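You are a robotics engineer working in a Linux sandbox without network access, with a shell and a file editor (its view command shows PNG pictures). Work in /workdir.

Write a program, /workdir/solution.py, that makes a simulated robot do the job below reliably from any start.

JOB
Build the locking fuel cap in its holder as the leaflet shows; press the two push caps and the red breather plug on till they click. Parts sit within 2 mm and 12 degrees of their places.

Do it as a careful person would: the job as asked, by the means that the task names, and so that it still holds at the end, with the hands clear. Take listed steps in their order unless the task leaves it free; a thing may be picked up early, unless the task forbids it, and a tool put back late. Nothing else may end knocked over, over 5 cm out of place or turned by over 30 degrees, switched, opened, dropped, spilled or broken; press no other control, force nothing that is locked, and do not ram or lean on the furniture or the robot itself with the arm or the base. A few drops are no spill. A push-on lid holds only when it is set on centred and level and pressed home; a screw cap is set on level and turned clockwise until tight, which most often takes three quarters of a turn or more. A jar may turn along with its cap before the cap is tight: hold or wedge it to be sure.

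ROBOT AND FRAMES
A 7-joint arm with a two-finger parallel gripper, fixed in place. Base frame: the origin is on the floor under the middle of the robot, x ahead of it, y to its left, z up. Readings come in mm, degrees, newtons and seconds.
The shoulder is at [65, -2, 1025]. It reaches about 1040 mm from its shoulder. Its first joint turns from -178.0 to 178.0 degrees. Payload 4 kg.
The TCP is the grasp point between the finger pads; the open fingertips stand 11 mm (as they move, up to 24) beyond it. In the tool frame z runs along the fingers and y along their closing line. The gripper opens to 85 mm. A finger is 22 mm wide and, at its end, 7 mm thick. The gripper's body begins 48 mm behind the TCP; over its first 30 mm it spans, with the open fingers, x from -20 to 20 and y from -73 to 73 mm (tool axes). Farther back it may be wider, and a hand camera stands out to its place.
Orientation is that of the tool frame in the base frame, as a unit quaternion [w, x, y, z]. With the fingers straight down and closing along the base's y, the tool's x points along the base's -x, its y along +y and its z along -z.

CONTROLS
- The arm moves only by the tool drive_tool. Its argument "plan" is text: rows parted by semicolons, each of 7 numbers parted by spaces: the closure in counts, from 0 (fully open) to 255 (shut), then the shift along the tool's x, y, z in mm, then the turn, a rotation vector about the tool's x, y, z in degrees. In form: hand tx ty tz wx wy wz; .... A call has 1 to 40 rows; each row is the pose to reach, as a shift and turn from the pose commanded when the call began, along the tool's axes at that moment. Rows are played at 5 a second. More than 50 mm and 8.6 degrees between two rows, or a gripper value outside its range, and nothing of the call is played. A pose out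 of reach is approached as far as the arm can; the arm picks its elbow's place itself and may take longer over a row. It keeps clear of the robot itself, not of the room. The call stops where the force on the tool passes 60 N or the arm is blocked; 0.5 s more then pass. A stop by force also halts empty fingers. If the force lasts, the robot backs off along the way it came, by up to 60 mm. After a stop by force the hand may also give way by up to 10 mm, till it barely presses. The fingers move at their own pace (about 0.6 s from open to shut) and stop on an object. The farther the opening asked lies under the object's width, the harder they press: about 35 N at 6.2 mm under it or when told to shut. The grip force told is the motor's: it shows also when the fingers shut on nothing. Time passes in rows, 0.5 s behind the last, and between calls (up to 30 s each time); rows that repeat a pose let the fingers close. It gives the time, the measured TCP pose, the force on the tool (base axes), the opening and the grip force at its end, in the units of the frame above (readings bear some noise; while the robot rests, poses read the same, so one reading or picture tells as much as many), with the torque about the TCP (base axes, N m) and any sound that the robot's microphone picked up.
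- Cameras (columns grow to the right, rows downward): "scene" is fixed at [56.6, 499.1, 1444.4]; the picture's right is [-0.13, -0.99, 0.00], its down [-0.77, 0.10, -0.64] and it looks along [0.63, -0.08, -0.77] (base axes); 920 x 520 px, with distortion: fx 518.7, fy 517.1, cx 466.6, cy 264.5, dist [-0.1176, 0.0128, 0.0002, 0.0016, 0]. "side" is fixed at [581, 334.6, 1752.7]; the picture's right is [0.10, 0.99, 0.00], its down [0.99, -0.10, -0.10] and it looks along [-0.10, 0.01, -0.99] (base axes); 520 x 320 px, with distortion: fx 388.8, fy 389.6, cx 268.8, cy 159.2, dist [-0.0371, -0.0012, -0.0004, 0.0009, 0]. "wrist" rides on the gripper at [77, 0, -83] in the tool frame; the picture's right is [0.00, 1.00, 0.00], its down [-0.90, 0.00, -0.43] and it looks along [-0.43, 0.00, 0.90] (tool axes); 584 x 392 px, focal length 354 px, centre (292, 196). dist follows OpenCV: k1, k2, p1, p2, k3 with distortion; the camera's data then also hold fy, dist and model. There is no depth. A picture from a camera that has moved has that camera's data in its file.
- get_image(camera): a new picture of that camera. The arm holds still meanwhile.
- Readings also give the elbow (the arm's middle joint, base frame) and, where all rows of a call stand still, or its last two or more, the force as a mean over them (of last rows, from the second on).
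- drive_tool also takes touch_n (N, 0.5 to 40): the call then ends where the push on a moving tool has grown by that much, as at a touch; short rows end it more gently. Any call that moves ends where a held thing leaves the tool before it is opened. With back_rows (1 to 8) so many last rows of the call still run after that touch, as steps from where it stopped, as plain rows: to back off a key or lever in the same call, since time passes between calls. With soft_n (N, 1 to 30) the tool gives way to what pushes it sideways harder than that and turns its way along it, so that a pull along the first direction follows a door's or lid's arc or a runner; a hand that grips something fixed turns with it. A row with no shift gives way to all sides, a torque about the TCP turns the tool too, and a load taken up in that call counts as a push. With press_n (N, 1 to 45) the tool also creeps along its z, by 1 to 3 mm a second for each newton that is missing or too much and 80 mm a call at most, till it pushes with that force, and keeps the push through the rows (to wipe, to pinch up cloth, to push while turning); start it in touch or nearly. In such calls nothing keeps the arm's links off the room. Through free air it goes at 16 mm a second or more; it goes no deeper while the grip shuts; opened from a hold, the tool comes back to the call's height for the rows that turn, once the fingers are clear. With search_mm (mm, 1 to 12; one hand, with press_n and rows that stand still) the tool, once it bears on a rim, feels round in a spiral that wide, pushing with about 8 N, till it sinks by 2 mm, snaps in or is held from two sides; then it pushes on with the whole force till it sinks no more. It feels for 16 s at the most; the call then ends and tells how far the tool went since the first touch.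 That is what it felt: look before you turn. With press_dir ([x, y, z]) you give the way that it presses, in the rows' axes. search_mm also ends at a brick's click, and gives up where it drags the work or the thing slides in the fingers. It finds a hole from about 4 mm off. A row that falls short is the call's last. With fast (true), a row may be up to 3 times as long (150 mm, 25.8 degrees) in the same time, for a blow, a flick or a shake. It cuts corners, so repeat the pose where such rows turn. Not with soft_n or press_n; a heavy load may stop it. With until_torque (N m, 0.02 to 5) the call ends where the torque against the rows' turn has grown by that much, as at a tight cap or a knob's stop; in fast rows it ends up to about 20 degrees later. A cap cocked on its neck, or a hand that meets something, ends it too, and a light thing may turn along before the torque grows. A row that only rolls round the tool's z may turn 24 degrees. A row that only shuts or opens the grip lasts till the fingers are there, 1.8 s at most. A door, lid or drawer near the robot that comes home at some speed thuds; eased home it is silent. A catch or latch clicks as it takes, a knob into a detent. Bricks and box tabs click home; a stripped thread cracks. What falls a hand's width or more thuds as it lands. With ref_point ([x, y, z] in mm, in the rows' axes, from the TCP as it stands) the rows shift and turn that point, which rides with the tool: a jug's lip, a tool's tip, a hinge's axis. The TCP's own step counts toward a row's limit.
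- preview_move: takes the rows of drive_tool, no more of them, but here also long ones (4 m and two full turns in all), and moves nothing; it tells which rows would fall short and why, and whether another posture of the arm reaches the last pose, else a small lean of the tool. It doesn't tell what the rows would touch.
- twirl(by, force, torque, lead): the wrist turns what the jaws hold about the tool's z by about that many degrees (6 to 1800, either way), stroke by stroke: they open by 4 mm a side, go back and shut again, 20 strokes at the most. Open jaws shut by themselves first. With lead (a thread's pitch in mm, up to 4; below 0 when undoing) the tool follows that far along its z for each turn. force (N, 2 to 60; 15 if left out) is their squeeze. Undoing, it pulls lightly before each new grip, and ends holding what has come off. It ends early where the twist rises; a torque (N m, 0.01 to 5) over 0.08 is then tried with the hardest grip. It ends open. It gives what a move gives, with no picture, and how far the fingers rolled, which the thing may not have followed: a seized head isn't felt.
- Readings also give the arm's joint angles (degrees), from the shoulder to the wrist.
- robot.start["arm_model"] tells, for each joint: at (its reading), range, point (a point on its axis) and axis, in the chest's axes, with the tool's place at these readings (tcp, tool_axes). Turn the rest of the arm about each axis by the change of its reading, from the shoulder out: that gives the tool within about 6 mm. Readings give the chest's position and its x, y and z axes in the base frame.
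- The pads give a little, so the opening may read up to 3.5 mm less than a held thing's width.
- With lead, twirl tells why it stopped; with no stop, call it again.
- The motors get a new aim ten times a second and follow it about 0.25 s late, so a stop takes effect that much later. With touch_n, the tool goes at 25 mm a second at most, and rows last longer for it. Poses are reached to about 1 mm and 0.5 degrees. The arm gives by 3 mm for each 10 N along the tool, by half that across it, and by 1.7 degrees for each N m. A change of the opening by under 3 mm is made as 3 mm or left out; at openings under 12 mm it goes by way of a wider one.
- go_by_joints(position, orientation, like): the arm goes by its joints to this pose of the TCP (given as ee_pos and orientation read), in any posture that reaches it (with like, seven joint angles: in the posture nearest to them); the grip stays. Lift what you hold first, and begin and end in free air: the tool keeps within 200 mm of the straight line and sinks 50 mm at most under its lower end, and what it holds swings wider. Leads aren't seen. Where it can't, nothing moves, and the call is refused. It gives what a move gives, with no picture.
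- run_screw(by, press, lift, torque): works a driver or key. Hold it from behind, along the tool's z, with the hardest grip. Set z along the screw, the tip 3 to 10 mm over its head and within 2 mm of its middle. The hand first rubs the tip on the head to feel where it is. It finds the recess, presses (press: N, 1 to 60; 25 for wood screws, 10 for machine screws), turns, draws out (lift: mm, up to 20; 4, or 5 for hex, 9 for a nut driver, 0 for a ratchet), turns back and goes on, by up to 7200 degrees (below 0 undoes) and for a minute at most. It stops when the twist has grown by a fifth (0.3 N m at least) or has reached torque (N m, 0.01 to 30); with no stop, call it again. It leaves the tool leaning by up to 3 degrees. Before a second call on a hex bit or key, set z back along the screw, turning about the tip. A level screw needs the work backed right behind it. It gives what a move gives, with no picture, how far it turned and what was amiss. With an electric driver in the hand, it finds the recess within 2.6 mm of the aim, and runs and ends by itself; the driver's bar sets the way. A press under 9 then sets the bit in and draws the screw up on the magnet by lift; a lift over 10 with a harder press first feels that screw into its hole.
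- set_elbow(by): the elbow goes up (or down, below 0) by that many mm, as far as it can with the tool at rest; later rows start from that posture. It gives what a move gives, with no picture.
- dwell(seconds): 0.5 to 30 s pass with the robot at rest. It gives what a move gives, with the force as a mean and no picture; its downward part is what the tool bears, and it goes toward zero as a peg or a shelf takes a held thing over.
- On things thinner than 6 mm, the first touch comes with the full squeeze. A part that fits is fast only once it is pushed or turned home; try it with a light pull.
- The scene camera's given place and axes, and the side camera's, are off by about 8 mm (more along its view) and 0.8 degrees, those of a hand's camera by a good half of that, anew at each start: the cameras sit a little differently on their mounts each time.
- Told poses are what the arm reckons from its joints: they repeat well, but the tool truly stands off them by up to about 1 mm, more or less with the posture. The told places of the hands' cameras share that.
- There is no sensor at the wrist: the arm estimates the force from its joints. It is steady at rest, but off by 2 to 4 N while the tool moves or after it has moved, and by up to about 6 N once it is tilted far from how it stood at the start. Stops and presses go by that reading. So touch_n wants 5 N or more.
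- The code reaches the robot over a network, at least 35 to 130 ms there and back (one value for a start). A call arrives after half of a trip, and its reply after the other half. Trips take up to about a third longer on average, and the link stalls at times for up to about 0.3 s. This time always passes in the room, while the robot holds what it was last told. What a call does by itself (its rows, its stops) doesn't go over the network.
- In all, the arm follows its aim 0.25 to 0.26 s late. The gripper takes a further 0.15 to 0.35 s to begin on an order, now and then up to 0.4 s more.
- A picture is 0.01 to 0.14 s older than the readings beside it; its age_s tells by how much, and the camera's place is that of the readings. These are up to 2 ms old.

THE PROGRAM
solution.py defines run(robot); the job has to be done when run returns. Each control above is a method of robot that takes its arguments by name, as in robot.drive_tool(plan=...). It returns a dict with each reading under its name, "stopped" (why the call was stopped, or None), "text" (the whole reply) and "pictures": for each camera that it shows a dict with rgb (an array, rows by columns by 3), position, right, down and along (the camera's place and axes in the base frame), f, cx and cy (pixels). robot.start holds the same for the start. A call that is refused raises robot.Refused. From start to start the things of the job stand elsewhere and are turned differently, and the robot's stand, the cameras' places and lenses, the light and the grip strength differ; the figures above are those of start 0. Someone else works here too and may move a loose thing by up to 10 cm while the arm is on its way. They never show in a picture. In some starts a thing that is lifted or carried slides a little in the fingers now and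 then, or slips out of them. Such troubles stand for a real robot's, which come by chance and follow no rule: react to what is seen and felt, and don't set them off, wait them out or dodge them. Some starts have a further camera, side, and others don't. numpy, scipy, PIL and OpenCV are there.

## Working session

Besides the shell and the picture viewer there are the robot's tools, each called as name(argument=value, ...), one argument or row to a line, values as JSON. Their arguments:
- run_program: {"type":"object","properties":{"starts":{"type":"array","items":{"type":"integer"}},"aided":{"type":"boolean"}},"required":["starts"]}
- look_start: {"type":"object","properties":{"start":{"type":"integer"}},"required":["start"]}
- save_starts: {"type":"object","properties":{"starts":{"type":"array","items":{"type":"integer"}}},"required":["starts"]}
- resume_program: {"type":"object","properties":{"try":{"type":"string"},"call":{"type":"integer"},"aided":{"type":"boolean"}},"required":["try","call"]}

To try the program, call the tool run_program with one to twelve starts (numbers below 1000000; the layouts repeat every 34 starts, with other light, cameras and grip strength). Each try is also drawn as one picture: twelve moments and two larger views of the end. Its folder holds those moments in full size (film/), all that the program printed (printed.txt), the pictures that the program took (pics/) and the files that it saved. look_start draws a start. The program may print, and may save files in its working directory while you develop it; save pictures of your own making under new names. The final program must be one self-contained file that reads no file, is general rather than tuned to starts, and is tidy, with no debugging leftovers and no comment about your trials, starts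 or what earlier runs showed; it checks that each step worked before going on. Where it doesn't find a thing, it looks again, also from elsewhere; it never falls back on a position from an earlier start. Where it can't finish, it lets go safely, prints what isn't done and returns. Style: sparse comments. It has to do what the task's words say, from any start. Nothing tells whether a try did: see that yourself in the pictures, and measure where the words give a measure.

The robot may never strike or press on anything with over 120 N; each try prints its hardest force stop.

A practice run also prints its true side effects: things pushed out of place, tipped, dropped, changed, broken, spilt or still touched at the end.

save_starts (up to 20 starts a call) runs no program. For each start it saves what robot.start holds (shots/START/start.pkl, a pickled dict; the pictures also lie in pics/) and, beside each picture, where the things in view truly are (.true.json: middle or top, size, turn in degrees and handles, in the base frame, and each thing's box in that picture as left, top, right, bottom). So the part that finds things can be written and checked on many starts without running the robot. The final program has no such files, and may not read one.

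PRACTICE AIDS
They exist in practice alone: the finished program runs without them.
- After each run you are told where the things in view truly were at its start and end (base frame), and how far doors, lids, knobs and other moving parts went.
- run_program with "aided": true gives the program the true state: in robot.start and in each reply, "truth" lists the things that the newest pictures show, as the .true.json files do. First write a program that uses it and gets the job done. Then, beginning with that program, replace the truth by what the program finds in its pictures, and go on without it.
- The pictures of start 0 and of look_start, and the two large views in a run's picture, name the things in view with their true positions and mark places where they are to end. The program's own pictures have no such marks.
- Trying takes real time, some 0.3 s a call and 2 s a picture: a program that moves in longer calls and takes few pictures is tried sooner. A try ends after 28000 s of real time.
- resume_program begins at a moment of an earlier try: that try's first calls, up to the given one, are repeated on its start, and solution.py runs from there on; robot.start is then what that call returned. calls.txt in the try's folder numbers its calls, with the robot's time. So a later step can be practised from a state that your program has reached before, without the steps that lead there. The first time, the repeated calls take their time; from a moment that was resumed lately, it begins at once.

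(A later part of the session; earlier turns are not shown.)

run_program(
  starts=[1023,1024,1025,1026,1027,1028,1029,1030,1031,1032,1033],
)

```text
start 1023: the program ran to its end; ended at 946 s after 564 calls; force stops 0; side effects: none; picture: runs/058_start1023/film.png
truly, at the start (base frame, mm): fuel cap barrel middle [771.0, 48.0, 755.0], turned 45.0 degrees; seal spring middle [341.0, 551.0, 763.0], turned -49.0 degrees; seal plate middle [404.0, 478.0, 761.0], turned -49.0 degrees; rubber gasket middle [268.0, 489.0, 762.0], turned -49.0 degrees; latch body middle [552.0, 518.0, 749.0], turned 25.0 degrees; drive cam middle [680.0, 403.0, 745.0], turned 106.0 degrees; brass latch middle [657.0, 234.0, 757.0], turned -33.0 degrees; brass latch middle [700.0, 196.0, 757.0], turned -47.0 degrees; latch cover middle [671.0, 292.0, 761.0], turned -31.0 degrees; push cap middle [731.0, 81.0, 745.0], turned 90.0 degrees; push cap middle [498.0, 202.0, 745.0], turned -165.0 degrees; breather plug middle [842.0, 189.0, 746.0], turned -151.0 degrees; latch board middle [679.0, 217.0, 751.0], turned -41.0 degrees
truly, at the end (base frame, mm): fuel cap barrel middle [558.0, 359.0, 768.0], turned -44.0 degrees; seal spring middle [557.0, 360.0, 756.0], turned -72.0 degrees; seal plate middle [558.0, 359.0, 760.0], turned -64.0 degrees; rubber gasket middle [558.0, 360.0, 764.0], turned -48.0 degrees; latch body middle [557.0, 359.0, 776.0], turned -43.0 degrees; drive cam middle [558.0, 360.0, 779.0], turned 137.0 degrees; brass latch middle [570.0, 347.0, 779.0], turned -44.0 degrees; brass latch middle [545.0, 371.0, 779.0], turned 137.0 degrees; latch cover middle [558.0, 359.0, 786.0], turned 136.0 degrees; push cap middle [547.0, 349.0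, 792.0], turned 137.0 degrees; push cap middle [568.0, 370.0, 792.0], turned -134.0 degrees; breather plug middle [558.0, 359.0, 790.0], turned -16.0 degrees; fuel cap shell middle [558.0, 359.0, 771.0], turned -44.0 degrees; latch board middle [679.0, 216.0, 751.0], turned -40.0 degrees; leaflet middle [752.0, 576.0, 873.0], turned -44.0 degrees; ring board middle [336.0, 483.0, 751.0], turned -49.0 degrees
Trying again, as a part slipped out.
Trying again, as a part slipped out.
Trying again, as the grip on the cover is wrong.
The fuel cap is built.

start 1024: the program ran to its end; ended at 738 s after 468 calls; force stops 0; side effects: none; picture: runs/058_start1024/film.png
truly, at the start (base frame, mm): fuel cap barrel middle [720.0, 141.0, 755.0], turned 17.0 degrees; seal spring middle [257.0, 538.0, 763.0], turned -53.0 degrees; seal plate middle [315.0, 462.0, 761.0], turned -53.0 degrees; rubber gasket middle [181.0, 480.0, 762.0], turned -53.0 degrees; latch body middle [98.0, 531.0, 749.0], turned -63.0 degrees; drive cam middle [337.0, 262.0, 745.0], turned -73.0 degrees; brass latch middle [533.0, 212.0, 757.0], turned -37.0 degrees; brass latch middle [573.0, 170.0, 757.0], turned -51.0 degrees; latch cover middle [552.0, 269.0, 761.0], turned -35.0 degrees; push cap middle [656.0, 386.0, 745.0], turned 171.0 degrees; push cap middle [414.0, 234.0, 745.0], turned -58.0 degrees; breather plug middle [716.0, 382.0, 746.0], turned 119.0 degrees; ring board middle [248.0, 471.0, 751.0], turned -53.0 degrees; fuel cap shell middle [416.0, 359.0, 771.0], turned -45.0 degrees
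truly, at the end (base frame, mm): fuel cap barrel middle [416.0, 360.0, 768.0], turned 135.0 degrees; seal spring middle [416.0, 360.0, 756.0], turned -87.0 degrees; seal plate middle [416.0, 360.0, 760.0], turned -68.0 degrees; rubber gasket middle [416.0, 360.0, 764.0], turned -113.0 degrees; latch body middle [416.0, 360.0, 776.0], turned 135.0 degrees; drive cam middle [416.0, 360.0, 779.0], turned -45.0 degrees; brass latch middle [403.0, 372.0, 779.0], turned 135.0 degrees; brass latch middle [428.0, 347.0, 779.0], turned -45.0 degrees; latch cover middle [416.0, 360.0, 786.0], turned -45.0 degrees; push cap middle [406.0, 349.0, 792.0], turned -144.0 degrees; push cap middle [426.0, 370.0, 792.0], turned -117.0 degrees; breather plug middle [416.0, 360.0, 790.0], turned -106.0 degrees; fuel cap shell middle [416.0, 360.0, 771.0], turned -45.0 degrees; ring board middle [248.0, 471.0, 751.0], turned -53.0 degrees; leaflet middle [521.0, 607.0, 873.0], turned -49.0 degrees; latch board middle [554.0, 193.0, 751.0], turned -45.0 degrees
The fuel cap is built.

start 1025: the program ran to its end; ended at 790 s after 495 calls; force stops 0; side effects: none; picture: runs/058_start1025/film.png
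truly, at the start (base frame, mm): fuel cap barrel middle [610.0, 415.0, 755.0], turned -60.0 degrees; seal spring middle [378.0, 463.0, 763.0], turned -27.0 degrees; seal plate middle [463.0, 420.0, 761.0], turned -27.0 degrees; rubber gasket middle [334.0, 378.0, 762.0], turned -27.0 degrees; latch body middle [380.0, 544.0, 749.0], turned -168.0 degrees; drive cam middle [842.0, 108.0, 757.0], turned -173.0 degrees; brass latch middle [727.0, 153.0, 757.0], turned -32.0 degrees; brass latch middle [771.0, 116.0, 757.0], turned -46.0 degrees; latch cover middle [740.0, 212.0, 761.0], turned -30.0 degrees; push cap middle [665.0, 258.0, 745.0], turned 117.0 degrees; push cap middle [563.0, 182.0, 745.0], turned -105.0 degrees; breather plug middle [478.0, 246.0, 746.0], turned -58.0 degrees; ring board middle [399.0, 399.0, 751.0], turned -27.0 degrees; fuel cap shell middle [557.0, 288.0, 771.0], turned -45.0 degrees
truly, at the end (base frame, mm): fuel cap barrel middle [558.0, 289.0, 768.0], turned -44.0 degrees; seal spring middle [557.0, 289.0, 756.0], turned -41.0 degrees; seal plate middle [558.0, 289.0, 760.0], turned -41.0 degrees; rubber gasket middle [558.0, 289.0, 764.0], turned -73.0 degrees; latch body middle [558.0, 289.0, 776.0], turned 136.0 degrees; drive cam middle [558.0, 289.0, 779.0], turned 133.0 degrees; brass latch middle [570.0, 277.0, 779.0], turned -45.0 degrees; brass latch middle [546.0, 301.0, 779.0], turned 136.0 degrees; latch cover middle [558.0, 289.0, 786.0], turned -44.0 degrees; push cap middle [547.0, 278.0, 792.0], turned 133.0 degrees; push cap middle [568.0, 299.0, 792.0], turned -88.0 degrees; breather plug middle [558.0, 289.0, 790.0], turned -42.0 degrees; fuel cap shell middle [558.0, 289.0, 771.0], turned -44.0 degrees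; ring board middle [398.0, 399.0, 751.0], turned -27.0 degrees; leaflet middle [769.0, 470.0, 873.0], turned -51.0 degrees; latch board middle [749.0, 137.0, 751.0], turned -40.0 degrees
Trying again, as the cam didn't come up.
The fuel cap is built.

start 1026: the program ran to its end; ended at 768 s after 476 calls; force stops 0; side effects: none; picture: runs/058_start1026/film.png
truly, at the start (base frame, mm): fuel cap barrel middle [673.0, 219.0, 747.0], turned -156.0 degrees; seal spring middle [440.0, 471.0, 763.0], turned -43.0 degrees; seal plate middle [510.0, 405.0, 761.0], turned -43.0 degrees; rubber gasket middle [375.0, 401.0, 762.0], turned -43.0 degrees; latch body middle [310.0, 456.0, 749.0], turned -95.0 degrees; drive cam middle [651.0, 344.0, 745.0], turned -102.0 degrees; brass latch middle [639.0, 76.0, 757.0], turned -35.0 degrees; brass latch middle [681.0, 36.0, 757.0], turned -49.0 degrees; latch cover middle [656.0, 134.0, 761.0], turned -33.0 degrees; push cap middle [496.0, 175.0, 745.0], turned -90.0 degrees; push cap middle [551.0, -18.0, 745.0], turned -40.0 degrees; breather plug middle [811.0, -67.0, 746.0], turned 166.0 degrees; latch board middle [660.0, 59.0, 751.0], turned -43.0 degrees
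truly, at the end (base frame, mm): fuel cap barrel middle [593.0, 253.0, 768.0], turned -46.0 degrees; seal spring middle [592.0, 254.0, 756.0], turned -75.0 degrees; seal plate middle [592.0, 254.0, 760.0], turned -57.0 degrees; rubber gasket middle [593.0, 253.0, 764.0], turned -76.0 degrees; latch body middle [593.0, 254.0, 776.0], turned 135.0 degrees; drive cam middle [593.0, 254.0, 779.0], turned -46.0 degrees; brass latch middle [581.0, 266.0, 779.0], turned 135.0 degrees; brass latch middle [605.0, 241.0, 779.0], turned -45.0 degrees; latch cover middle [593.0, 253.0, 786.0], turned 135.0 degrees; push cap middle [583.0, 243.0, 792.0], turned -75.0 degrees; push cap middle [603.0, 264.0, 792.0], turned 5.0 degrees; breather plug middle [593.0, 253.0, 790.0], turned -148.0 degrees; fuel cap shell middle [593.0, 253.0, 771.0], turned -45.0 degrees; latch board middle [660.0, 59.0, 751.0], turned -43.0 degrees; ring board middle [443.0, 403.0, 751.0], turned -43.0 degrees; leaflet middle [742.0, 474.0, 873.0], turned -38.0 degrees
The fuel cap is built.

start 1027: the program ran to its end; ended at 999 s after 589 calls; force stops 0; side effects: none; picture: runs/058_start1027/film.png
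truly, at the start (base frame, mm): fuel cap barrel middle [675.0, 406.0, 755.0], turned 164.0 degrees; seal spring middle [382.0, 492.0, 763.0], turned -51.0 degrees; seal plate middle [443.0, 418.0, 761.0], turned -51.0 degrees; rubber gasket middle [307.0, 431.0, 762.0], turned -51.0 degrees; latch body middle [534.0, 555.0, 749.0], turned 179.0 degrees; drive cam middle [804.0, -25.0, 745.0], turned 88.0 degrees; brass latch middle [624.0, 126.0, 757.0], turned -28.0 degrees; brass latch middle [671.0, 92.0, 757.0], turned -42.0 degrees; latch cover middle [634.0, 186.0, 761.0], turned -26.0 degrees; push cap middle [549.0, 109.0, 757.0], turned 72.0 degrees; push cap middle [601.0, 428.0, 745.0], turned -80.0 degrees; breather plug middle [678.0, 264.0, 747.0], turned 20.0 degrees; latch board middle [648.0, 111.0, 751.0], turned -36.0 degrees; fuel cap shell middle [593.0, 324.0, 771.0], turned -45.0 degrees
truly, at the end (base frame, mm): fuel cap barrel middle [593.0, 324.0, 768.0], turned 135.0 degrees; seal spring middle [593.0, 324.0, 756.0], turned -67.0 degrees; seal plate middle [593.0, 324.0, 760.0], turned -81.0 degrees; rubber gasket middle [593.0, 325.0, 764.0], turned -96.0 degrees; latch body middle [593.0, 324.0, 776.0], turned 135.0 degrees; drive cam middle [593.0, 325.0, 779.0], turned 135.0 degrees; brass latch middle [653.0, 250.0, 745.0], turned 10.0 degrees; brass latch middle [606.0, 312.0, 779.0], turned -45.0 degrees; latch cover middle [645.0, 179.0, 761.0], turned -30.0 degrees; push cap middle [554.0, 108.0, 757.0], turned 68.0 degrees; push cap middle [601.0, 428.0, 745.0], turned -80.0 degrees; breather plug middle [678.0, 264.0, 747.0], turned 20.0 degrees; fuel cap shell middle [593.0, 324.0, 771.0], turned -45.0 degrees; latch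 board middle [654.0, 103.0, 751.0], turned -40.0 degrees; leaflet middle [863.0, 468.0, 873.0], turned -52.0 degrees; ring board middle [375.0, 424.0, 751.0], turned -51.0 degrees
Trying again, as a part slipped out.
Trying again, as the grip on the latch is wrong.
Trying again, as the grip on the latch is wrong.
Trying again, as the grip on the latch is wrong.
Trying again, as the fingers met something beside the latch.
Trying again, as the grip on the latch is wrong.
Trying again, as the fingers met something beside the latch.
Trying again, as the fingers met something beside the latch.
Trying again, as the fingers met something beside the latch.
Trying again, as the fingers met something beside the latch.
Trying again, as the fingers met something beside the latch.
Trying again, as the fingers met something beside the latch.
Trying again, as the fingers met something beside the latch.
Trying again, as the fingers met something beside the latch.
Trying again, as the fingers met something beside the latch.
Trying again, as the fingers met something beside the latch.
Trying again, as the fingers met something beside the latch.
Trying again, as the fingers met something beside the latch.
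Trying again, as the fingers met something beside the latch.
Trying again, as the fingers met something beside the latch.
Trying again, as the fingers met something beside the latch.
Trying again, as the fingers met something beside the latch.
Trying again, as the fingers met something beside the latch.
Trying again, as the fingers met something beside the latch.
Stopped, as the latch couldn't be fitted. Not fitted: latch, cover, cap, cap, plug.

start 1028: the program ran to its end; ended at 822 s after 505 calls; force stops 0; side effects: none; picture: runs/058_start1028/film.png
truly, at the start (base frame, mm): fuel cap barrel middle [654.0, 276.0, 755.0], turned -84.0 degrees; seal spring middle [370.0, 424.0, 763.0], turned -44.0 degrees; seal plate middle [438.0, 357.0, 761.0], turned -44.0 degrees; rubber gasket middle [303.0, 355.0, 762.0], turned -44.0 degrees; latch body middle [648.0, 363.0, 749.0], turned -27.0 degrees; drive cam middle [807.0, 248.0, 745.0], turned -160.0 degrees; brass latch middle [686.0, 114.0, 757.0], turned -43.0 degrees; brass latch middle [722.0, 68.0, 757.0], turned -57.0 degrees; latch cover middle [711.0, 168.0, 761.0], turned -41.0 degrees; push cap middle [632.0, 212.0, 745.0], turned -23.0 degrees; push cap middle [533.0, 0.0, 745.0], turned 127.0 degrees; breather plug middle [524.0, 96.0, 746.0], turned -159.0 degrees; fuel cap shell middle [557.0, 288.0, 771.0], turned -45.0 degrees; latch board middle [705.0, 93.0, 751.0], turned -51.0 degrees; ring board middle [371.0, 356.0, 751.0], turned -44.0 degrees
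truly, at the end (base frame, mm): fuel cap barrel middle [557.0, 288.0, 768.0], turned -47.0 degrees; seal spring middle [557.0, 288.0, 756.0], turned -60.0 degrees; seal plate middle [557.0, 288.0, 760.0], turned -58.0 degrees; rubber gasket middle [558.0, 289.0, 764.0], turned -15.0 degrees; latch body middle [558.0, 288.0, 776.0], turned -46.0 degrees; drive cam middle [558.0, 288.0, 779.0], turned -47.0 degrees; brass latch middle [546.0, 300.0, 779.0], turned 133.0 degrees; brass latch middle [570.0, 276.0, 779.0], turned -43.0 degrees; latch cover middle [557.0, 288.0, 786.0], turned -46.0 degrees; push cap middle [568.0, 299.0, 792.0], turned 19.0 degrees; push cap middle [547.0, 278.0, 792.0], turned 171.0 degrees; breather plug middle [557.0, 288.0, 790.0], turned -161.0 degrees; fuel cap shell middle [557.0, 288.0, 771.0], turned -46.0 degrees; ring board middle [371.0, 356.0, 751.0], turned -44.0 degrees; latch board middle [705.0, 93.0, 751.0], turned -51.0 degrees; leaflet middle [804.0, 472.0, 873.0], turned -54.0 degrees
Trying again, as the latch isn't where it was.
The fuel cap is built.

start 1029: the program ran to its end; ended at 736 s after 480 calls; force stops 0; side effects: none; picture: runs/058_start1029/film.png
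truly, at the start (base frame, mm): fuel cap barrel middle [574.0, 206.0, 755.0], turned -170.0 degrees; seal spring middle [284.0, 597.0, 763.0], turned -14.0 degrees; seal plate middle [377.0, 575.0, 761.0], turned -14.0 degrees; rubber gasket middle [261.0, 504.0, 762.0], turned -14.0 degrees; latch body middle [488.0, 317.0, 749.0], turned 124.0 degrees; drive cam middle [746.0, 170.0, 745.0], turned -144.0 degrees; brass latch middle [639.0, 318.0, 757.0], turned -37.0 degrees; brass latch middle [680.0, 276.0, 757.0], turned -51.0 degrees; latch cover middle [658.0, 375.0, 761.0], turned -35.0 degrees; push cap middle [805.0, 228.0, 745.0], turned 80.0 degrees; push cap middle [669.0, 546.0, 745.0], turned 86.0 degrees; breather plug middle [693.0, 94.0, 746.0], turned 137.0 degrees; ring board middle [319.0, 539.0, 751.0], turned -14.0 degrees; fuel cap shell middle [522.0, 465.0, 771.0], turned -45.0 degrees
truly, at the end (base frame, mm): fuel cap barrel middle [522.0, 466.0, 768.0], turned 136.0 degrees; seal spring middle [523.0, 465.0, 756.0], turned -29.0 degrees; seal plate middle [522.0, 466.0, 760.0], turned -28.0 degrees; rubber gasket middle [523.0, 466.0, 764.0], turned -59.0 degrees; latch body middle [522.0, 466.0, 776.0], turned 136.0 degrees; drive cam middle [522.0, 466.0, 779.0], turned 135.0 degrees; brass latch middle [510.0, 478.0, 779.0], turned 136.0 degrees; brass latch middle [534.0, 454.0, 779.0], turned -44.0 degrees; latch cover middle [522.0, 466.0, 786.0], turned -45.0 degrees; push cap middle [512.0, 455.0, 792.0], turned 96.0 degrees; push cap middle [532.0, 476.0, 792.0], turned -168.0 degrees; breather plug middle [522.0, 466.0, 790.0], turned -178.0 degrees; fuel cap shell middle [522.0, 466.0, 771.0], turned -45.0 degrees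; latch board middle [660.0, 299.0, 751.0], turned -45.0 degrees; ring board middle [319.0, 539.0, 751.0], turned -14.0 degrees; leaflet middle [704.0, 699.0, 873.0], turned -42.0 degrees
The fuel cap is built.

start 1030: the program ran to its end; ended at 698 s after 435 calls; force stops 0; side effects: none; picture: runs/058_start1030/film.png
truly, at the start (base frame, mm): fuel cap barrel middle [682.0, 166.0, 767.0], turned -57.0 degrees; seal spring middle [344.0, 471.0, 763.0], turned -34.0 degrees; seal plate middle [423.0, 417.0, 761.0], turned -34.0 degrees; rubber gasket middle [290.0, 392.0, 762.0], turned -34.0 degrees; latch body middle [550.0, 472.0, 749.0], turned 131.0 degrees; drive cam middle [449.0, 285.0, 745.0], turned -14.0 degrees; brass latch middle [698.0, 125.0, 757.0], turned -49.0 degrees; brass latch middle [729.0, 76.0, 757.0], turned -63.0 degrees; latch cover middle [728.0, 177.0, 761.0], turned -47.0 degrees; push cap middle [652.0, 289.0, 745.0], turned -105.0 degrees; push cap middle [634.0, 142.0, 757.0], turned -168.0 degrees; breather plug middle [736.0, 7.0, 758.0], turned 103.0 degrees; fuel cap shell middle [557.0, 288.0, 771.0], turned -45.0 degrees; ring board middle [356.0, 405.0, 751.0], turned -34.0 degrees; latch board middle [715.0, 103.0, 751.0], turned -57.0 degrees; leaflet middle [838.0, 414.0, 873.0], turned -51.0 degrees
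truly, at the end (base frame, mm): fuel cap barrel middle [558.0, 289.0, 768.0], turned -46.0 degrees; seal spring middle [557.0, 289.0, 756.0], turned -60.0 degrees; seal plate middle [558.0, 289.0, 760.0], turned -50.0 degrees; rubber gasket middle [558.0, 289.0, 764.0], turned -23.0 degrees; latch body middle [558.0, 289.0, 776.0], turned 135.0 degrees; drive cam middle [558.0, 289.0, 779.0], turned -45.0 degrees; brass latch middle [546.0, 301.0, 779.0], turned 134.0 degrees; brass latch middle [570.0, 277.0, 779.0], turned -45.0 degrees; latch cover middle [557.0, 289.0, 786.0], turned -46.0 degrees; push cap middle [547.0, 278.0, 792.0], turned -90.0 degrees; push cap middle [568.0, 299.0, 792.0], turned -132.0 degrees; breather plug middle [557.0, 289.0, 790.0], turned 148.0 degrees; fuel cap shell middle [558.0, 289.0, 771.0], turned -46.0 degrees; ring board middle [356.0, 405.0, 751.0], turned -34.0 degrees; latch board middle [715.0, 102.0, 751.0], turned -57.0 degrees; leaflet middle [838.0, 414.0, 873.0], turned -51.0 degrees
The fuel cap is built.

start 1031: the program ran to its end; ended at 676 s after 436 calls; force stops 0; side effects: none; picture: runs/058_start1031/film.png
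truly, at the start (base frame, mm): fuel cap barrel middle [587.0, 28.0, 755.0], turned 8.0 degrees; seal spring middle [258.0, 506.0, 763.0], turned -22.0 degrees; seal plate middle [347.0, 470.0, 761.0], turned -22.0 degrees; rubber gasket middle [222.0, 417.0, 762.0], turned -22.0 degrees; latch body middle [444.0, 272.0, 749.0], turned -19.0 degrees; drive cam middle [346.0, 266.0, 745.0], turned -36.0 degrees; brass latch middle [650.0, 193.0, 757.0], turned -12.0 degrees; brass latch middle [705.0, 173.0, 757.0], turned -26.0 degrees; latch cover middle [643.0, 252.0, 761.0], turned -10.0 degrees; push cap middle [427.0, 146.0, 745.0], turned 62.0 degrees; push cap middle [420.0, 361.0, 745.0], turned -30.0 degrees; breather plug middle [523.0, 81.0, 746.0], turned 42.0 degrees; ring board middle [285.0, 443.0, 751.0], turned -22.0 degrees; fuel cap shell middle [522.0, 324.0, 771.0], turned -45.0 degrees; leaflet middle [651.0, 608.0, 873.0], turned -55.0 degrees
truly, at the end (base frame, mm): fuel cap barrel middle [522.0, 324.0, 768.0], turned -43.0 degrees; seal spring middle [522.0, 325.0, 756.0], turned -51.0 degrees; seal plate middle [522.0, 325.0, 760.0], turned -51.0 degrees; rubber gasket middle [523.0, 324.0, 764.0], turned -5.0 degrees; latch body middle [522.0, 324.0, 776.0], turned -44.0 degrees; drive cam middle [522.0, 324.0, 779.0], turned -44.0 degrees; brass latch middle [535.0, 312.0, 779.0], turned -46.0 degrees; brass latch middle [510.0, 337.0, 779.0], turned 137.0 degrees; latch cover middle [522.0, 324.0, 786.0], turned 136.0 degrees; push cap middle [532.0, 335.0, 792.0], turned 78.0 degrees; push cap middle [512.0, 314.0, 792.0], turned -28.0 degrees; breather plug middle [522.0, 324.0, 790.0], turned 73.0 degrees; fuel cap shell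 middle [522.0, 324.0, 771.0], turned -44.0 degrees; latch board middle [677.0, 185.0, 751.0], turned -20.0 degrees; leaflet middle [651.0, 608.0, 873.0], turned -55.0 degrees; ring board middle [285.0, 443.0, 751.0], turned -22.0 degrees
The fuel cap is built.

start 1032: the program ran to its end; ended at 740 s after 468 calls; force stops 0; side effects: none; picture: runs/058_start1032/film.png
truly, at the start (base frame, mm): fuel cap barrel middle [689.0, -64.0, 755.0], turned -104.0 degrees; seal spring middle [399.0, 477.0, 763.0], turned -49.0 degrees; seal plate middle [462.0, 405.0, 761.0], turned -49.0 degrees; rubber gasket middle [326.0, 414.0, 762.0], turned -49.0 degrees; latch body middle [306.0, 295.0, 749.0], turned 156.0 degrees; drive cam middle [606.0, 342.0, 745.0], turned -148.0 degrees; brass latch middle [678.0, 95.0, 757.0], turned -38.0 degrees; brass latch middle [718.0, 53.0, 757.0], turned -52.0 degrees; latch cover middle [698.0, 152.0, 761.0], turned -36.0 degrees; push cap middle [603.0, 184.0, 745.0], turned 12.0 degrees; breather plug middle [503.0, 149.0, 746.0], turned -120.0 degrees; latch board middle [699.0, 76.0, 751.0], turned -46.0 degrees
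truly, at the end (base frame, mm): fuel cap barrel middle [558.0, 289.0, 768.0], turned -46.0 degrees; seal spring middle [558.0, 289.0, 756.0], turned -65.0 degrees; seal plate middle [558.0, 289.0, 760.0], turned -65.0 degrees; rubber gasket middle [558.0, 289.0, 764.0], turned -34.0 degrees; latch body middle [558.0, 289.0, 776.0], turned 135.0 degrees; drive cam middle [557.0, 289.0, 779.0], turned 134.0 degrees; brass latch middle [545.0, 301.0, 779.0], turned 135.0 degrees; brass latch middle [570.0, 277.0, 779.0], turned -46.0 degrees; latch cover middle [558.0, 289.0, 786.0], turned 135.0 degrees; push cap middle [568.0, 299.0, 792.0], turned 42.0 degrees; push cap middle [547.0, 279.0, 792.0], turned 35.0 degrees; breather plug middle [558.0, 289.0, 790.0], turned -90.0 degrees; fuel cap shell middle [558.0, 289.0, 771.0], turned -45.0 degrees; ring board middle [394.0, 410.0, 751.0], turned -49.0 degrees; leaflet middle [659.0, 538.0, 873.0], turned -36.0 degrees; latch board middle [699.0, 77.0, 751.0], turned -46.0 degrees
The fuel cap is built.

start 1033: the program ran to its end; ended at 794 s after 486 calls; force stops 0; side effects: none; picture: runs/058_start1033/film.png
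truly, at the start (base frame, mm): fuel cap barrel middle [489.0, 337.0, 755.0], turned 109.0 degrees; seal spring middle [375.0, 538.0, 763.0], turned -71.0 degrees; seal plate middle [406.0, 447.0, 761.0], turned -71.0 degrees; rubber gasket middle [284.0, 507.0, 762.0], turned -71.0 degrees; latch body middle [631.0, 471.0, 749.0], turned 119.0 degrees; drive cam middle [522.0, 238.0, 745.0], turned 114.0 degrees; brass latch middle [596.0, 177.0, 757.0], turned -36.0 degrees; brass latch middle [637.0, 136.0, 757.0], turned -50.0 degrees; latch cover middle [614.0, 235.0, 761.0], turned -34.0 degrees; push cap middle [750.0, 68.0, 745.0], turned -152.0 degrees; push cap middle [684.0, 367.0, 745.0], turned -174.0 degrees; breather plug middle [559.0, 47.0, 746.0], turned 12.0 degrees; ring board middle [345.0, 477.0, 751.0], turned -71.0 degrees; fuel cap shell middle [557.0, 359.0, 771.0], turned -45.0 degrees
truly, at the end (base frame, mm): fuel cap barrel middle [557.0, 360.0, 768.0], turned 132.0 degrees; seal spring middle [558.0, 359.0, 756.0], turned -98.0 degrees; seal plate middle [558.0, 360.0, 760.0], turned -88.0 degrees; rubber gasket middle [558.0, 360.0, 764.0], turned -88.0 degrees; latch body middle [557.0, 360.0, 776.0], turned -46.0 degrees; drive cam middle [557.0, 360.0, 779.0], turned 132.0 degrees; brass latch middle [545.0, 372.0, 779.0], turned 134.0 degrees; brass latch middle [569.0, 347.0, 779.0], turned -46.0 degrees; latch cover middle [557.0, 359.0, 786.0], turned 134.0 degrees; push cap middle [568.0, 370.0, 792.0], turned -123.0 degrees; push cap middle [547.0, 349.0, 792.0], turned -159.0 degrees; breather plug middle [557.0, 359.0, 790.0], turned -97.0 degrees; fuel cap shell middle [557.0, 360.0, 771.0], turned -46.0 degrees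; latch board middle [617.0, 159.0, 751.0], turned -44.0 degrees; leaflet middle [793.0, 534.0, 873.0], turned -48.0 degrees; ring board middle [345.0, 477.0, 751.0], turned -71.0 degrees
The fuel cap is built.
```

```bash
cd /workdir && ls && cat mk.sh && ls runs/058_start1027 && cat runs/058_start1027/printed.txt | head -50
```

```text
base.py
bm.py
c1.py
c10.py
c11.py
c2.py
c3.py
c4.pkl
c4.py
c5.py
c6.py
c7.py
c8.py
c9.py
cal0.npy
cp.py
cs0.pkl
d1.py
d2.py
d3.py
d4.py
data.py
dbg.py
dry.py
e1.py
e2.py
e3.py
e4.py
ed.py
ex.py
fe.py
fo.py
h2.py
h3.py
h4.py
hb.py
hl.py
hu.py
hy.py
hz.py
ins.py
lc.py
lc2.py
lean.pkl
lh.py
lib.py
low.pkl
lt.py
m1.py
m1b.py
m2.py
m3.py
m4.py
m5.py
m6.py
m7.py
m8.py
m9.py
mc.py
meas.py
mk.sh
ml.py
ml2.py
mm.py
mx.sh
o1.txt
o2.txt
ov.py
pics
pp.py
pw.py
q.py
rl.py
rs.py
runs
s1.py
sc.py
se.py
sh.py
shots
sl.py
sm.py
solution.py
sp.py
src
src_v42
src_v44
src_v47
src_v53
src_v54
src_v57
st.py
start0
t.py
t2.py
tr.py
vw.py
x1.py
x10.py
x11.py
x12.py
x13.py
x2.py
x3.py
x4.py
x5.py
x6.py
x7.py
x8.py
x9.py
xh.py
#!/bin/bash
cd /workdir; if [ "$1" = final ]; then cat src/*.py > solution.py; else cat src/*.py dbg.py > solution.py; fi; python -c "exec(open('/workdir/solution.py').read())" && wc -l solution.py
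calls.txt
film
film.png
pics
printed.txt
solution.py
Trying again, as a part slipped out.
Trying again, as the grip on the latch is wrong.
Trying again, as the grip on the latch is wrong.
Trying again, as the grip on the latch is wrong.
Trying again, as the fingers met something beside the latch.
Trying again, as the grip on the latch is wrong.
Trying again, as the fingers met something beside the latch.
Trying again, as the fingers met something beside the latch.
Trying again, as the fingers met something beside the latch.
Trying again, as the fingers met something beside the latch.
Trying again, as the fingers met something beside the latch.
Trying again, as the fingers met something beside the latch.
Trying again, as the fingers met something beside the latch.
Trying again, as the fingers met something beside the latch.
Trying again, as the fingers met something beside the latch.
Trying again, as the fingers met something beside the latch.
Trying again, as the fingers met something beside the latch.
Trying again, as the fingers met something beside the latch.
Trying again, as the fingers met something beside the latch.
Trying again, as the fingers met something beside the latch.
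Trying again, as the fingers met something beside the latch.
Trying again, as the fingers met something beside the latch.
Trying again, as the fingers met something beside the latch.
Trying again, as the fingers met something beside the latch.
Stopped, as the latch couldn't be fitted. Not fitted: latch, cover, cap, cap, plug.
```

```bash
cd /workdir && cat src/i_job.py
```

```text
class Job:
    def __init__(self, robot):
        self.arm = Arm(robot)
        self.eye = Eye(self.arm)
        self.scene = self.hand = self.grasp = None
        self.todo, self.play, self.presses = list(STEPS), {}, 0

    def overhead(self, azimuth, out=585):
        """A view straight down on the bench at this bearing and distance from the shoulder."""
        at = self.arm.base + apply(spin(Z, azimuth), (out, 0, 105))
        T = self.eye.viewpoint(at, 0, azimuth - 90, angle_between(self.eye.mount[:3, 2], Z))
        if self.hand:
            self.hand.travel(T)
        elif not self.arm.follow([T]):
            raise Trouble(self.arm.mishap)
        return self.eye.look()

    def find_holder(self):
        arm = self.arm
        first = np.clip(heading(arm.now[:3, 3] - arm.base), -90, 90)
        arm.grip(OPEN)
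        arm.follow([moved(arm.aim, Z * max(arm.base[2] + 35 - arm.aim[2, 3], 0))])
        arm.unwind(first)
        for offset in (0, 17):
            bearings = [b for b in first + offset + 34 * np.arange(-6, 7) if abs(b) <= 95]
            for azimuth in sorted(bearings, key=lambda b: abs(b - first) + abs(b) / 4):
                holder, score = spot_holder(self.overhead(azimuth))
                if score > 0.5:
                    return holder
        raise Trouble("the holder wasn't found")

    def set_up(self):
        """Finds the holder, calibrates the camera on it and charts the bench."""
        arm, eye, holder = self.arm, self.eye, self.find_holder()
        azimuth = heading(holder[:3, 3] - arm.base)
        side = 1 if heading(arm.now[:3, 3] - arm.base) < azimuth else -1
        survey = [self.overhead(azimuth + 17 * k * side) for k in range(-2, 3)]
        sightings = []

        def sight(view, *doubt):
            T, score = sight_holder(view, holder, *doubt)
            if score > 0.5:
                sightings.append((view, inv(view.cam) @ T))
            return eye.calibrate(sightings, holder) if sightings else holder

        def chart():
            for view in survey:
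                view.cam = view.told @ eye.fault
            self.scene = Scene(holder, survey)
            self.scene.find_furniture(survey)
            self.hand = Hand(arm, eye, self.scene)

        for k in (2, 1, 3):
            holder = sight(survey[k], 24, 4, 20)
        chart()
        for distance, yaw, tilt in ((200, -66, 10), (155, -46, 0), (170, -126, 0), (160, -206, 0), (300, -226, 10)):
            T = eye.viewpoint(holder[:3, 3] + 20 * Z, distance, azimuth + yaw, tilt)
            if arm.reaches(T) and self.scene.obstacles()(apply(T, hand_points(OPEN)), 20) < 0:
                self.hand.travel(T)
                holder = sight(eye.look(), 16, 2, 16)
        if len(sightings) < 4:
            raise Trouble("the camera couldn't be calibrated on the holder")
        views = [view for view, _ in sightings]
        holder = eye.calibrate(sightings, holder, eye.sight_fingertips(views))
        chart()
        self.scene.measure_shell(views[-4:])
        self.scene.find_parts(survey, [step.kind for step in STEPS])

    def search_for(self, kind, near, effort):
        """Looks from above for a part that isn't where it was: nearby at first, then all over the bench."""
        centre = heading((self.scene.holder[:3, 3] if effort else near) - self.arm.base)
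        steps = np.arange(-2, 3) * 17 + 8 * (effort % 2) if effort else (-8, 8)
        self.arm.grip(OPEN)
        views = [self.overhead(centre + step * (1 + effort // 3 / 3), (600, 610, 520)[effort % 3]) for step in steps]
        wanted = [step.kind for step in self.todo]
        for part in self.scene.loose:
            wanted.remove(part.kind)
        self.scene.find_parts(views, [k for k in wanted if effort or k is kind])

    def locate(self, step):
        """The step's part, measured from close by; of two like parts, the one that was last handled."""
        scene, kind = self.scene, step.kind
        known = [part for part in scene.loose if part.kind is kind]
        near = known[-1].middle if known else self.arm.now[:3, 3]
        for effort in range(7):
            found = None
            for part in [part for part in scene.loose if part.kind is kind and part not in known[:-1]][-1:]:
                found = self.inspect(step, part)
                scene.loose.remove(part)
                scene.decoys += [] if found else [(kind, part.middle)]
            if not found and effort in (2, 5):
                found = self.rummage(step, near)
            if found:
                scene.note(found)
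                return found
            if effort < 6:
                self.search_for(kind, near, effort)
        raise Failure("the %s wasn't found" % kind.name)

    def inspect(self, step, part):
        """The part as it shows about its supposed place; None if it isn't there."""
        scene = self.scene
        if scene.over_shell(part.middle):
            return self.inspect_shell(step, part, 1, 0.5)
        found = scene.examine(self.hand.look_twice(part.middle), part)
        return found if scene.credible(found, 0.36, but=part) else None

    def inspect_shell(self, step, part, effort, least):
        scene, kind, middle = self.scene, step.kind, apply(self.scene.shell, 25 * Z)
        views = self.hand.look_twice(middle, 20 * (effort > 1))
        seated = scene.examine_seat(views, kind, self.seats(step)[0], step.depth)
        plain = self.gap(step, seated) < 1.8 or self.pressable(step, seated) or kind is SPRING
        if plain and seated.score > kind.seated:
            return seated
        found = scene.hunt(views, kind, middle, 48, 21, scene.screens(part, 48), effort)
        if plain and seated.score > max(found.score, 0.55):
            return seated
        return found if found.score > least else None

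    def rummage(self, step, near):
        """Looks for a part that may have fallen into the shell or on another part, the nearest first."""
        scene, kind = self.scene, step.kind
        found = self.inspect_shell(step, Part(kind, scene.shell), 4, 0.45)
        for other in sorted(scene.loose, key=lambda other: norm(other.middle - near)) if not found else ():
            at, radius = other.middle + 4 * Z, other.kind.radius + kind.radius
            screens = scene.screens(Part(kind, pose(at)), radius)
            guess = scene.hunt(self.hand.look_twice(at), kind, at, radius, 9, screens)
            if scene.credible(guess, 0.5):
                return guess
        return found

    def seats(self, step):
        """The step's seats, shifted by the play of the part that they rest on."""
        return [self.play.get(step.parent, np.eye(4)) @ seat for seat in step.seats]

    def gap(self, step, part, tilt=5, astray=1.7):
        """How far the part stands above its seat; endless if it isn't square over it."""
        miss = inv(self.scene.shell @ self.seats(step)[0]) @ part.T
        turned = abs(wrap(yaw_of(miss), part.kind.period)) if part.kind.period else 0
        square = norm(miss[:2, 3]) < astray and part.tilt < (tilt if part.kind.large else 8) and turned < 9
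        return miss[2, 3] if square else np.inf

    def pressable(self, step, part):
        """Whether a push from above can bring the part home."""
        if part.kind in RINGS:
            return (self.gap(step, part, 14) if part.kind is SPRING else self.gap(step, part, 26, 5.5)) < 8.5
        return step.proud and self.gap(step, part) < step.proud + 2.6

    def take(self, part, grasp):
        """Grips the part, checking its place on the way down, and lifts it."""
        arm, kind = self.arm, part.kind
        slack = (1.5, 1.5, 0.01, 0.01, 0.01, 3 if kind.period or 45 < part.tilt < 135 else 0.01)
        arm.grip(grasp.opening)
        self.hand.travel(moved(grasp.T, 28 * Z))
        for lowered in (False, True):
            view, others = self.eye.look(), self.scene.screens(part)
            starts = [grasp.frame] + [T for _, T in search(view, kind.shape, [grasp.frame], 2, others)]
            T, agreement = best_of(fit([view], kind.shape, T, slack, others) for T in starts)
            if agreement < 0.25 or norm((T - grasp.frame)[:3, 3]) > 3.5:
                raise Trouble("the %s isn't where it was" % kind.name)
            grasp.T, grasp.frame = T @ inv(grasp.held), T
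            if not lowered:
                arm.follow([placed(grasp.T, [*grasp.T[:2, 3], arm.aim[2, 3]])])
                arm.slide(grasp.T[:3, 3] - arm.aim[:3, 3], 5, touch_n=8)
                if arm.now[2, 3] - grasp.T[2, 3] > grasp.give + 1.2:
                    self.hand.failed.append(grasp.T)
                    raise Trouble("the fingers met something beside the %s" % kind.name)
        if norm((arm.now - grasp.T)[:2, 3]) > 1.2:
            arm.follow([grasp.T])
        self.pinch(part, grasp)
        self.draw_up()

    def pinch(self, part, grasp):
        """Shuts the fingers on the part; lightly on a thin disc that lies flat, as it pops out of a hard grip."""
        arm, kind = self.arm, part.kind
        lightly = kind.height < 3 and self.scene.obstacles(but=part)(apply(grasp.T, hand_points(grasp.width)), 0.5) > 1
        for squeeze in (1.2, 4.6) if lightly else (9,):
            arm.grip(grasp.grip.least - squeeze)
            if arm.reply["finger_force"] > 2:
                break
        if not grasp.grip.least - 2 < arm.width < grasp.width + 3:
            self.hand.failed.append(grasp.T)
            raise Trouble("the grip on the %s is wrong" % kind.name)
        across, grasp.width = arm.now[:3, 1], np.clip(arm.width, grasp.grip.least, grasp.width)
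        grasp.T, grasp.frame = arm.now, moved(grasp.frame, across * (across @ (arm.now - grasp.T)[:3, 3]))
        self.grasp = grasp
        self.scene.loose.remove(part)

    def draw_up(self):
        """Lifts the gripped part. Off the shell it goes by stages, and back down if the shell comes along."""
        arm, grasp, kind = self.arm, self.grasp, self.grasp.kind
        stages = 4 if self.scene.over_shell(grasp.frame[:3, 3]) else 1
        for _ in range(stages):
            if not arm.slide(28 / stages * Z, 8):
                raise Trouble("the %s didn't come up" % kind.name)
            if stages > 1 and self.scene.shell_lifted(self.eye.look(), [(kind.shape, arm.now @ grasp.held)]):
                self.hand.failed.append(grasp.T)
                arm.slide(grasp.T[:3, 3] - arm.aim[:3, 3], 2, touch_n=8)
                self.let_go(6)
                raise Trouble("the shell came up with the %s" % kind.name)

    def measure_load(self, view, fresh=False):
        """Updates how the part sits in the fingers, where it may have slid down or swung."""
        grasp, kind = self.grasp, self.grasp.kind
        prior, slack = view.tool @ grasp.held, (1, 1, 0.01, 0.01, 0.01, 2 if kind.period else 0.01)
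        starts, tolerance = [prior], 1.5 if fresh else 1.0
        if fresh and kind.large:
            starts, tolerance = starts + [T for _, T in search(view, kind.shape, starts, 3)], 4
        T, agreement = best_of(fit([view], kind.shape, P, slack, axes=prior[:3, :3]) for P in starts)
        if kind.shows_swing:
            pads = apply(view.tool, Z * (fingertip(grasp.width) - 2))
            slid = [pose(pads - Z * drop, view.tool[:3, 1] * swing) @ moved(T, -pads)
                    for swing in (-7, 0, 7) for drop in (0, 2)]
            loose, better = best_of(fit([view], kind.shape, P, (1, 0.5, 1.5, 0.01, 4, 0.01), axes=view.tool[:3, :3])
                                    for P in slid)
            if better > agreement + 0.07:
                T, agreement, tolerance = loose, better, 4
        shows = agreement > (0.15 if kind is BARREL else 0.22)
        if not shows or norm((T - prior)[:3, 3]) > max(tolerance, 3 * (agreement > 0.55)):
            raise Trouble("the %s has moved in the fingers" % kind.name)
        grasp.T, grasp.frame = view.tool, T

    @property
    def load(self):
        return apply(self.grasp.held, self.grasp.kind.hull)

    @property
    def holding(self):
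        return self.arm.width > self.grasp.width - 5

    def let_go(self, gap):
        self.arm.slide(Z * max(self.arm.now[2, 3] - self.arm.aim[2, 3], 0))
        self.scene.loose.append(Part(self.grasp.kind, self.arm.now @ self.grasp.held))
        self.arm.grip(max(self.grasp.width, 8.5) + gap)
        self.grasp = None
        self.arm.slide(-8 * self.arm.aim[:3, 2], 4)
        self.arm.lift(32)

    def put_down(self):
        """Sets the held part on the bare bench."""
        landing = self.hand.landing(self.grasp)
        if landing is None:
            raise Failure("there is no room to put the %s down" % self.grasp.kind.name)
        self.hand.travel(moved(landing, 18 * Z), self.load)
        self.arm.slide(-19.5 * Z, 2.5, touch_n=7)
        self.let_go(self.grasp.grip.gap - 2)

    def relocate(self, part):
        """Moves the part to a free place within easy reach, turning it toward upright. False if it can't be had."""
        stands = part.tilt < (70 if part.kind.large else 45)
        direct = standing_grasps(part, CARRYING_GRIPS[part.kind], (-7, 0, 7)) if stands else righting_grasps(part)
        for grasps in (direct, shifting_grasps(part)):
            for grasp in self.hand.feasible(part, grasps)[:6]:
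                if self.hand.landing(grasp, part) is not None:
                    self.take(part, grasp)
                    self.put_down()
                    return True
        return False

    def make_room(self, part):
        """Moves away a loose part that stands close to this one."""
        scene = self.scene
        for other in sorted(scene.loose, key=lambda other: norm(other.middle - part.middle)):
            if other is not part and norm(other.middle - part.middle) < part.kind.radius + other.kind.radius + 35:
                seen = scene.examine(self.hand.look_twice(other.middle), other)
                other.T = seen.T if seen.score > 0.36 else other.T
                if self.relocate(other):
                    scene.loose.sort(key=lambda loose: loose is part)
                    return
        raise Trouble("the hand can't get at the %s" % part.kind.name)

    def align(self, step, seat):
        """Hovers over the seat until picture and part agree; gives the tool's pose with the part seated."""
        arm, scene, kind = self.arm, self.scene, step.kind
        shell, low = scene.shell, step.depth + 3.5
        for k, height in enumerate((max(50 - seat[2, 3], low), low, low, low)):
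            hover = moved(shell @ seat @ inv(self.grasp.held), Z * height)
            if k == 0 and norm((hover - arm.aim)[:2, 3]) > 10:
                self.hand.travel(hover, self.load)
            elif not arm.follow([hover], 6):
                raise Trouble(arm.mishap)
            view = self.eye.look()
            self.measure_load(view)
            shell, agreement = scene.shell_in(view, [(kind.shape, self.grasp.frame)])
            if agreement < 0.35:
                raise Trouble("the shell doesn't show as it should")
            goal = shell @ seat @ inv(self.grasp.held)
            if k and norm((goal - hover)[:2, 3]) < 0.3:
                break
        arm.follow([moved(goal, Z * low)], 6)
        return goal

    def insert(self, step, seat):
        arm = self.arm
        for _ in range(3):
            goal = self.align(step, seat)
            lowest = apply(inv(self.scene.shell) @ goal, hand_points(self.grasp.width))[:, 2].min()
            drop = max(self.grasp.grip.floor - lowest, 0)
            arm.slide(Z * (goal[2, 3] + (drop if drop > 1 else -1) - arm.aim[2, 3]), 1.2, touch_n=7)
            down = goal[2, 3] + max(drop, step.proud) + min(step.depth / 3.5, 1.5)
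            for how in ({}, {"search_mm": 2}):
                if arm.now[2, 3] > down and self.holding:
                    arm.push(10, **how)
            if not self.holding:
                raise Trouble("the %s slipped out" % step.kind.name)
            if arm.now[2, 3] < down and norm((arm.now - goal)[:2, 3]) < 5:
                return self.let_go(4 if step.kind is GASKET else 7)
            arm.slide(12 * Z, 4)
        raise Trouble("the %s doesn't go in" % step.kind.name)

    def press(self, step, part):
        """Presses a cap or the plug down with the shut fingertips, a ring with the open ones."""
        arm, kind, seat = self.arm, step.kind, self.seats(step)[0]
        width = 45.4 if kind is SPRING else 47 if kind in RINGS else 0
        frame, astray = self.scene.shell @ shift(*seat[:2, 3], seat[2, 3] + kind.height), np.zeros(3)
        if kind in (PLATE, GASKET) and norm((part.T - frame)[:2, 3]) > 1.5:
            # The ring has caught on the inner wall, and is drawn to the middle under the fingertips.
            astray = np.r_[(part.T - frame)[:2, 3], 0]
            frame = pose(frame[:3, 3], Z * (heading(astray) + 90))
        for yaw in (0, 90) if kind in RINGS else (0,):
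            poses = [frame @ fingertips_at(yaw + flip, 0, 0, width) for flip in (0, 180)]
            home = min(poses, key=self.hand.awkwardness)
            arm.grip(width)
            self.hand.travel(moved(home, 18 * Z + astray * (yaw == 0)))
            arm.slide(-18 * Z, 2, touch_n=8)
            if astray.any() and yaw == 0:
                arm.push(8, -astray)
            for force in (16, 23, 30, 37, 44, 45):
                arm.push(force)
                if arm.now[2, 3] - home[2, 3] < 0.4 if kind in RINGS else arm.clicks:
                    break
            arm.lift(45)

    def mount(self, step, part):
        """Takes the part to its seat, or first to a better place if the hand can't do that at once."""
        for grasp in self.hand.feasible(part, standing_grasps(part, step.grips)) if part.tilt < 45 else ():
            seat = self.hand.seat_for(grasp, self.seats(step))
            if seat is not None:
                self.take(part, grasp)
                self.measure_load(self.eye.look(), fresh=True)
                self.arm.clicks = self.presses = 0
                return self.insert(step, seat)
        if not self.relocate(part):
            self.make_room(part)

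    def accept(self, step, part):
        """Counts the part to the assembly, and notes how it sits within its play."""
        seat, T = step.seats[0], inv(self.scene.shell) @ part.T
        turn = wrap(yaw_of(T) - yaw_of(seat), 180)
        self.play[step.kind] = pose(np.r_[np.clip((T - seat)[:2, 3], -0.35, 0.35), 0], Z * np.clip(turn, -3, 3))
        self.scene.assembly.append((step.kind.shape, pose((*T[:2, 3], seat[2, 3]), Z * yaw_of(T))))
        self.scene.loose.remove(part)

    def advance(self, step):
        """Looks at the step's part and does what it needs next. True once it is home."""
        part = self.locate(step)
        silent = part.kind in (CAP, PLUG) and not self.arm.clicks
        if self.gap(step, part) < 1.8 and (not step.proud or self.presses >= (2 if silent else 1)):
            if silent:
                print("The %s is in its place and was pressed hard, but no click was heard." % part.kind.name)
            self.accept(step, part)
            return True
        if self.pressable(step, part) and self.presses < 3:
            self.presses += 1
            self.press(step, part)
        else:
            self.mount(step, part)
        return False

    def recover(self):
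        """Rises clear. What the fingers still hold is put down; what they lost is sought under them."""
        arm, grasp = self.arm, self.grasp
        if not grasp:
            arm.grip(max(arm.width, 9) + 4)
        arm.lift(30)
        if grasp:
            T = arm.now @ grasp.held
            if self.holding:
                return self.put_down()
            self.scene.loose.append(Part(grasp.kind, pose((*T[:2, 3], self.scene.ground(T[:3, 3])))))
            self.grasp = None

    def build(self):
        self.set_up()
        while self.todo:
            step, troubled, self.presses, self.arm.clicks = self.todo[0], False, 0, 0
            for _ in range(24):
                try:
                    if troubled:
                        self.recover()
                    troubled = False
                    if self.advance(step):
                        break
                except Trouble as trouble:
                    print("Trying again, as %s." % trouble)
                    troubled = True
            else:
                raise Failure("the %s couldn't be fitted" % step.kind.name)
            self.todo.pop(0)
        self.arm.lift(60)

    def give_up(self):
        """Leaves nothing in the fingers and the hand clear of the work."""
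        try:
            self.recover()
        except (Trouble, Failure):
            self.arm.slide(-300 * Z, 4, touch_n=7)
            self.let_go(12)
        self.arm.lift(60)


def run(robot):
    job = Job(robot)
    try:
        job.build()
        print("The fuel cap is built.")
    except (Trouble, Failure, robot.Refused) as trouble:
        print("Stopped, as %s. Not fitted: %s." % (trouble, ", ".join(step.kind.name for step in job.todo)))
        job.give_up()
```

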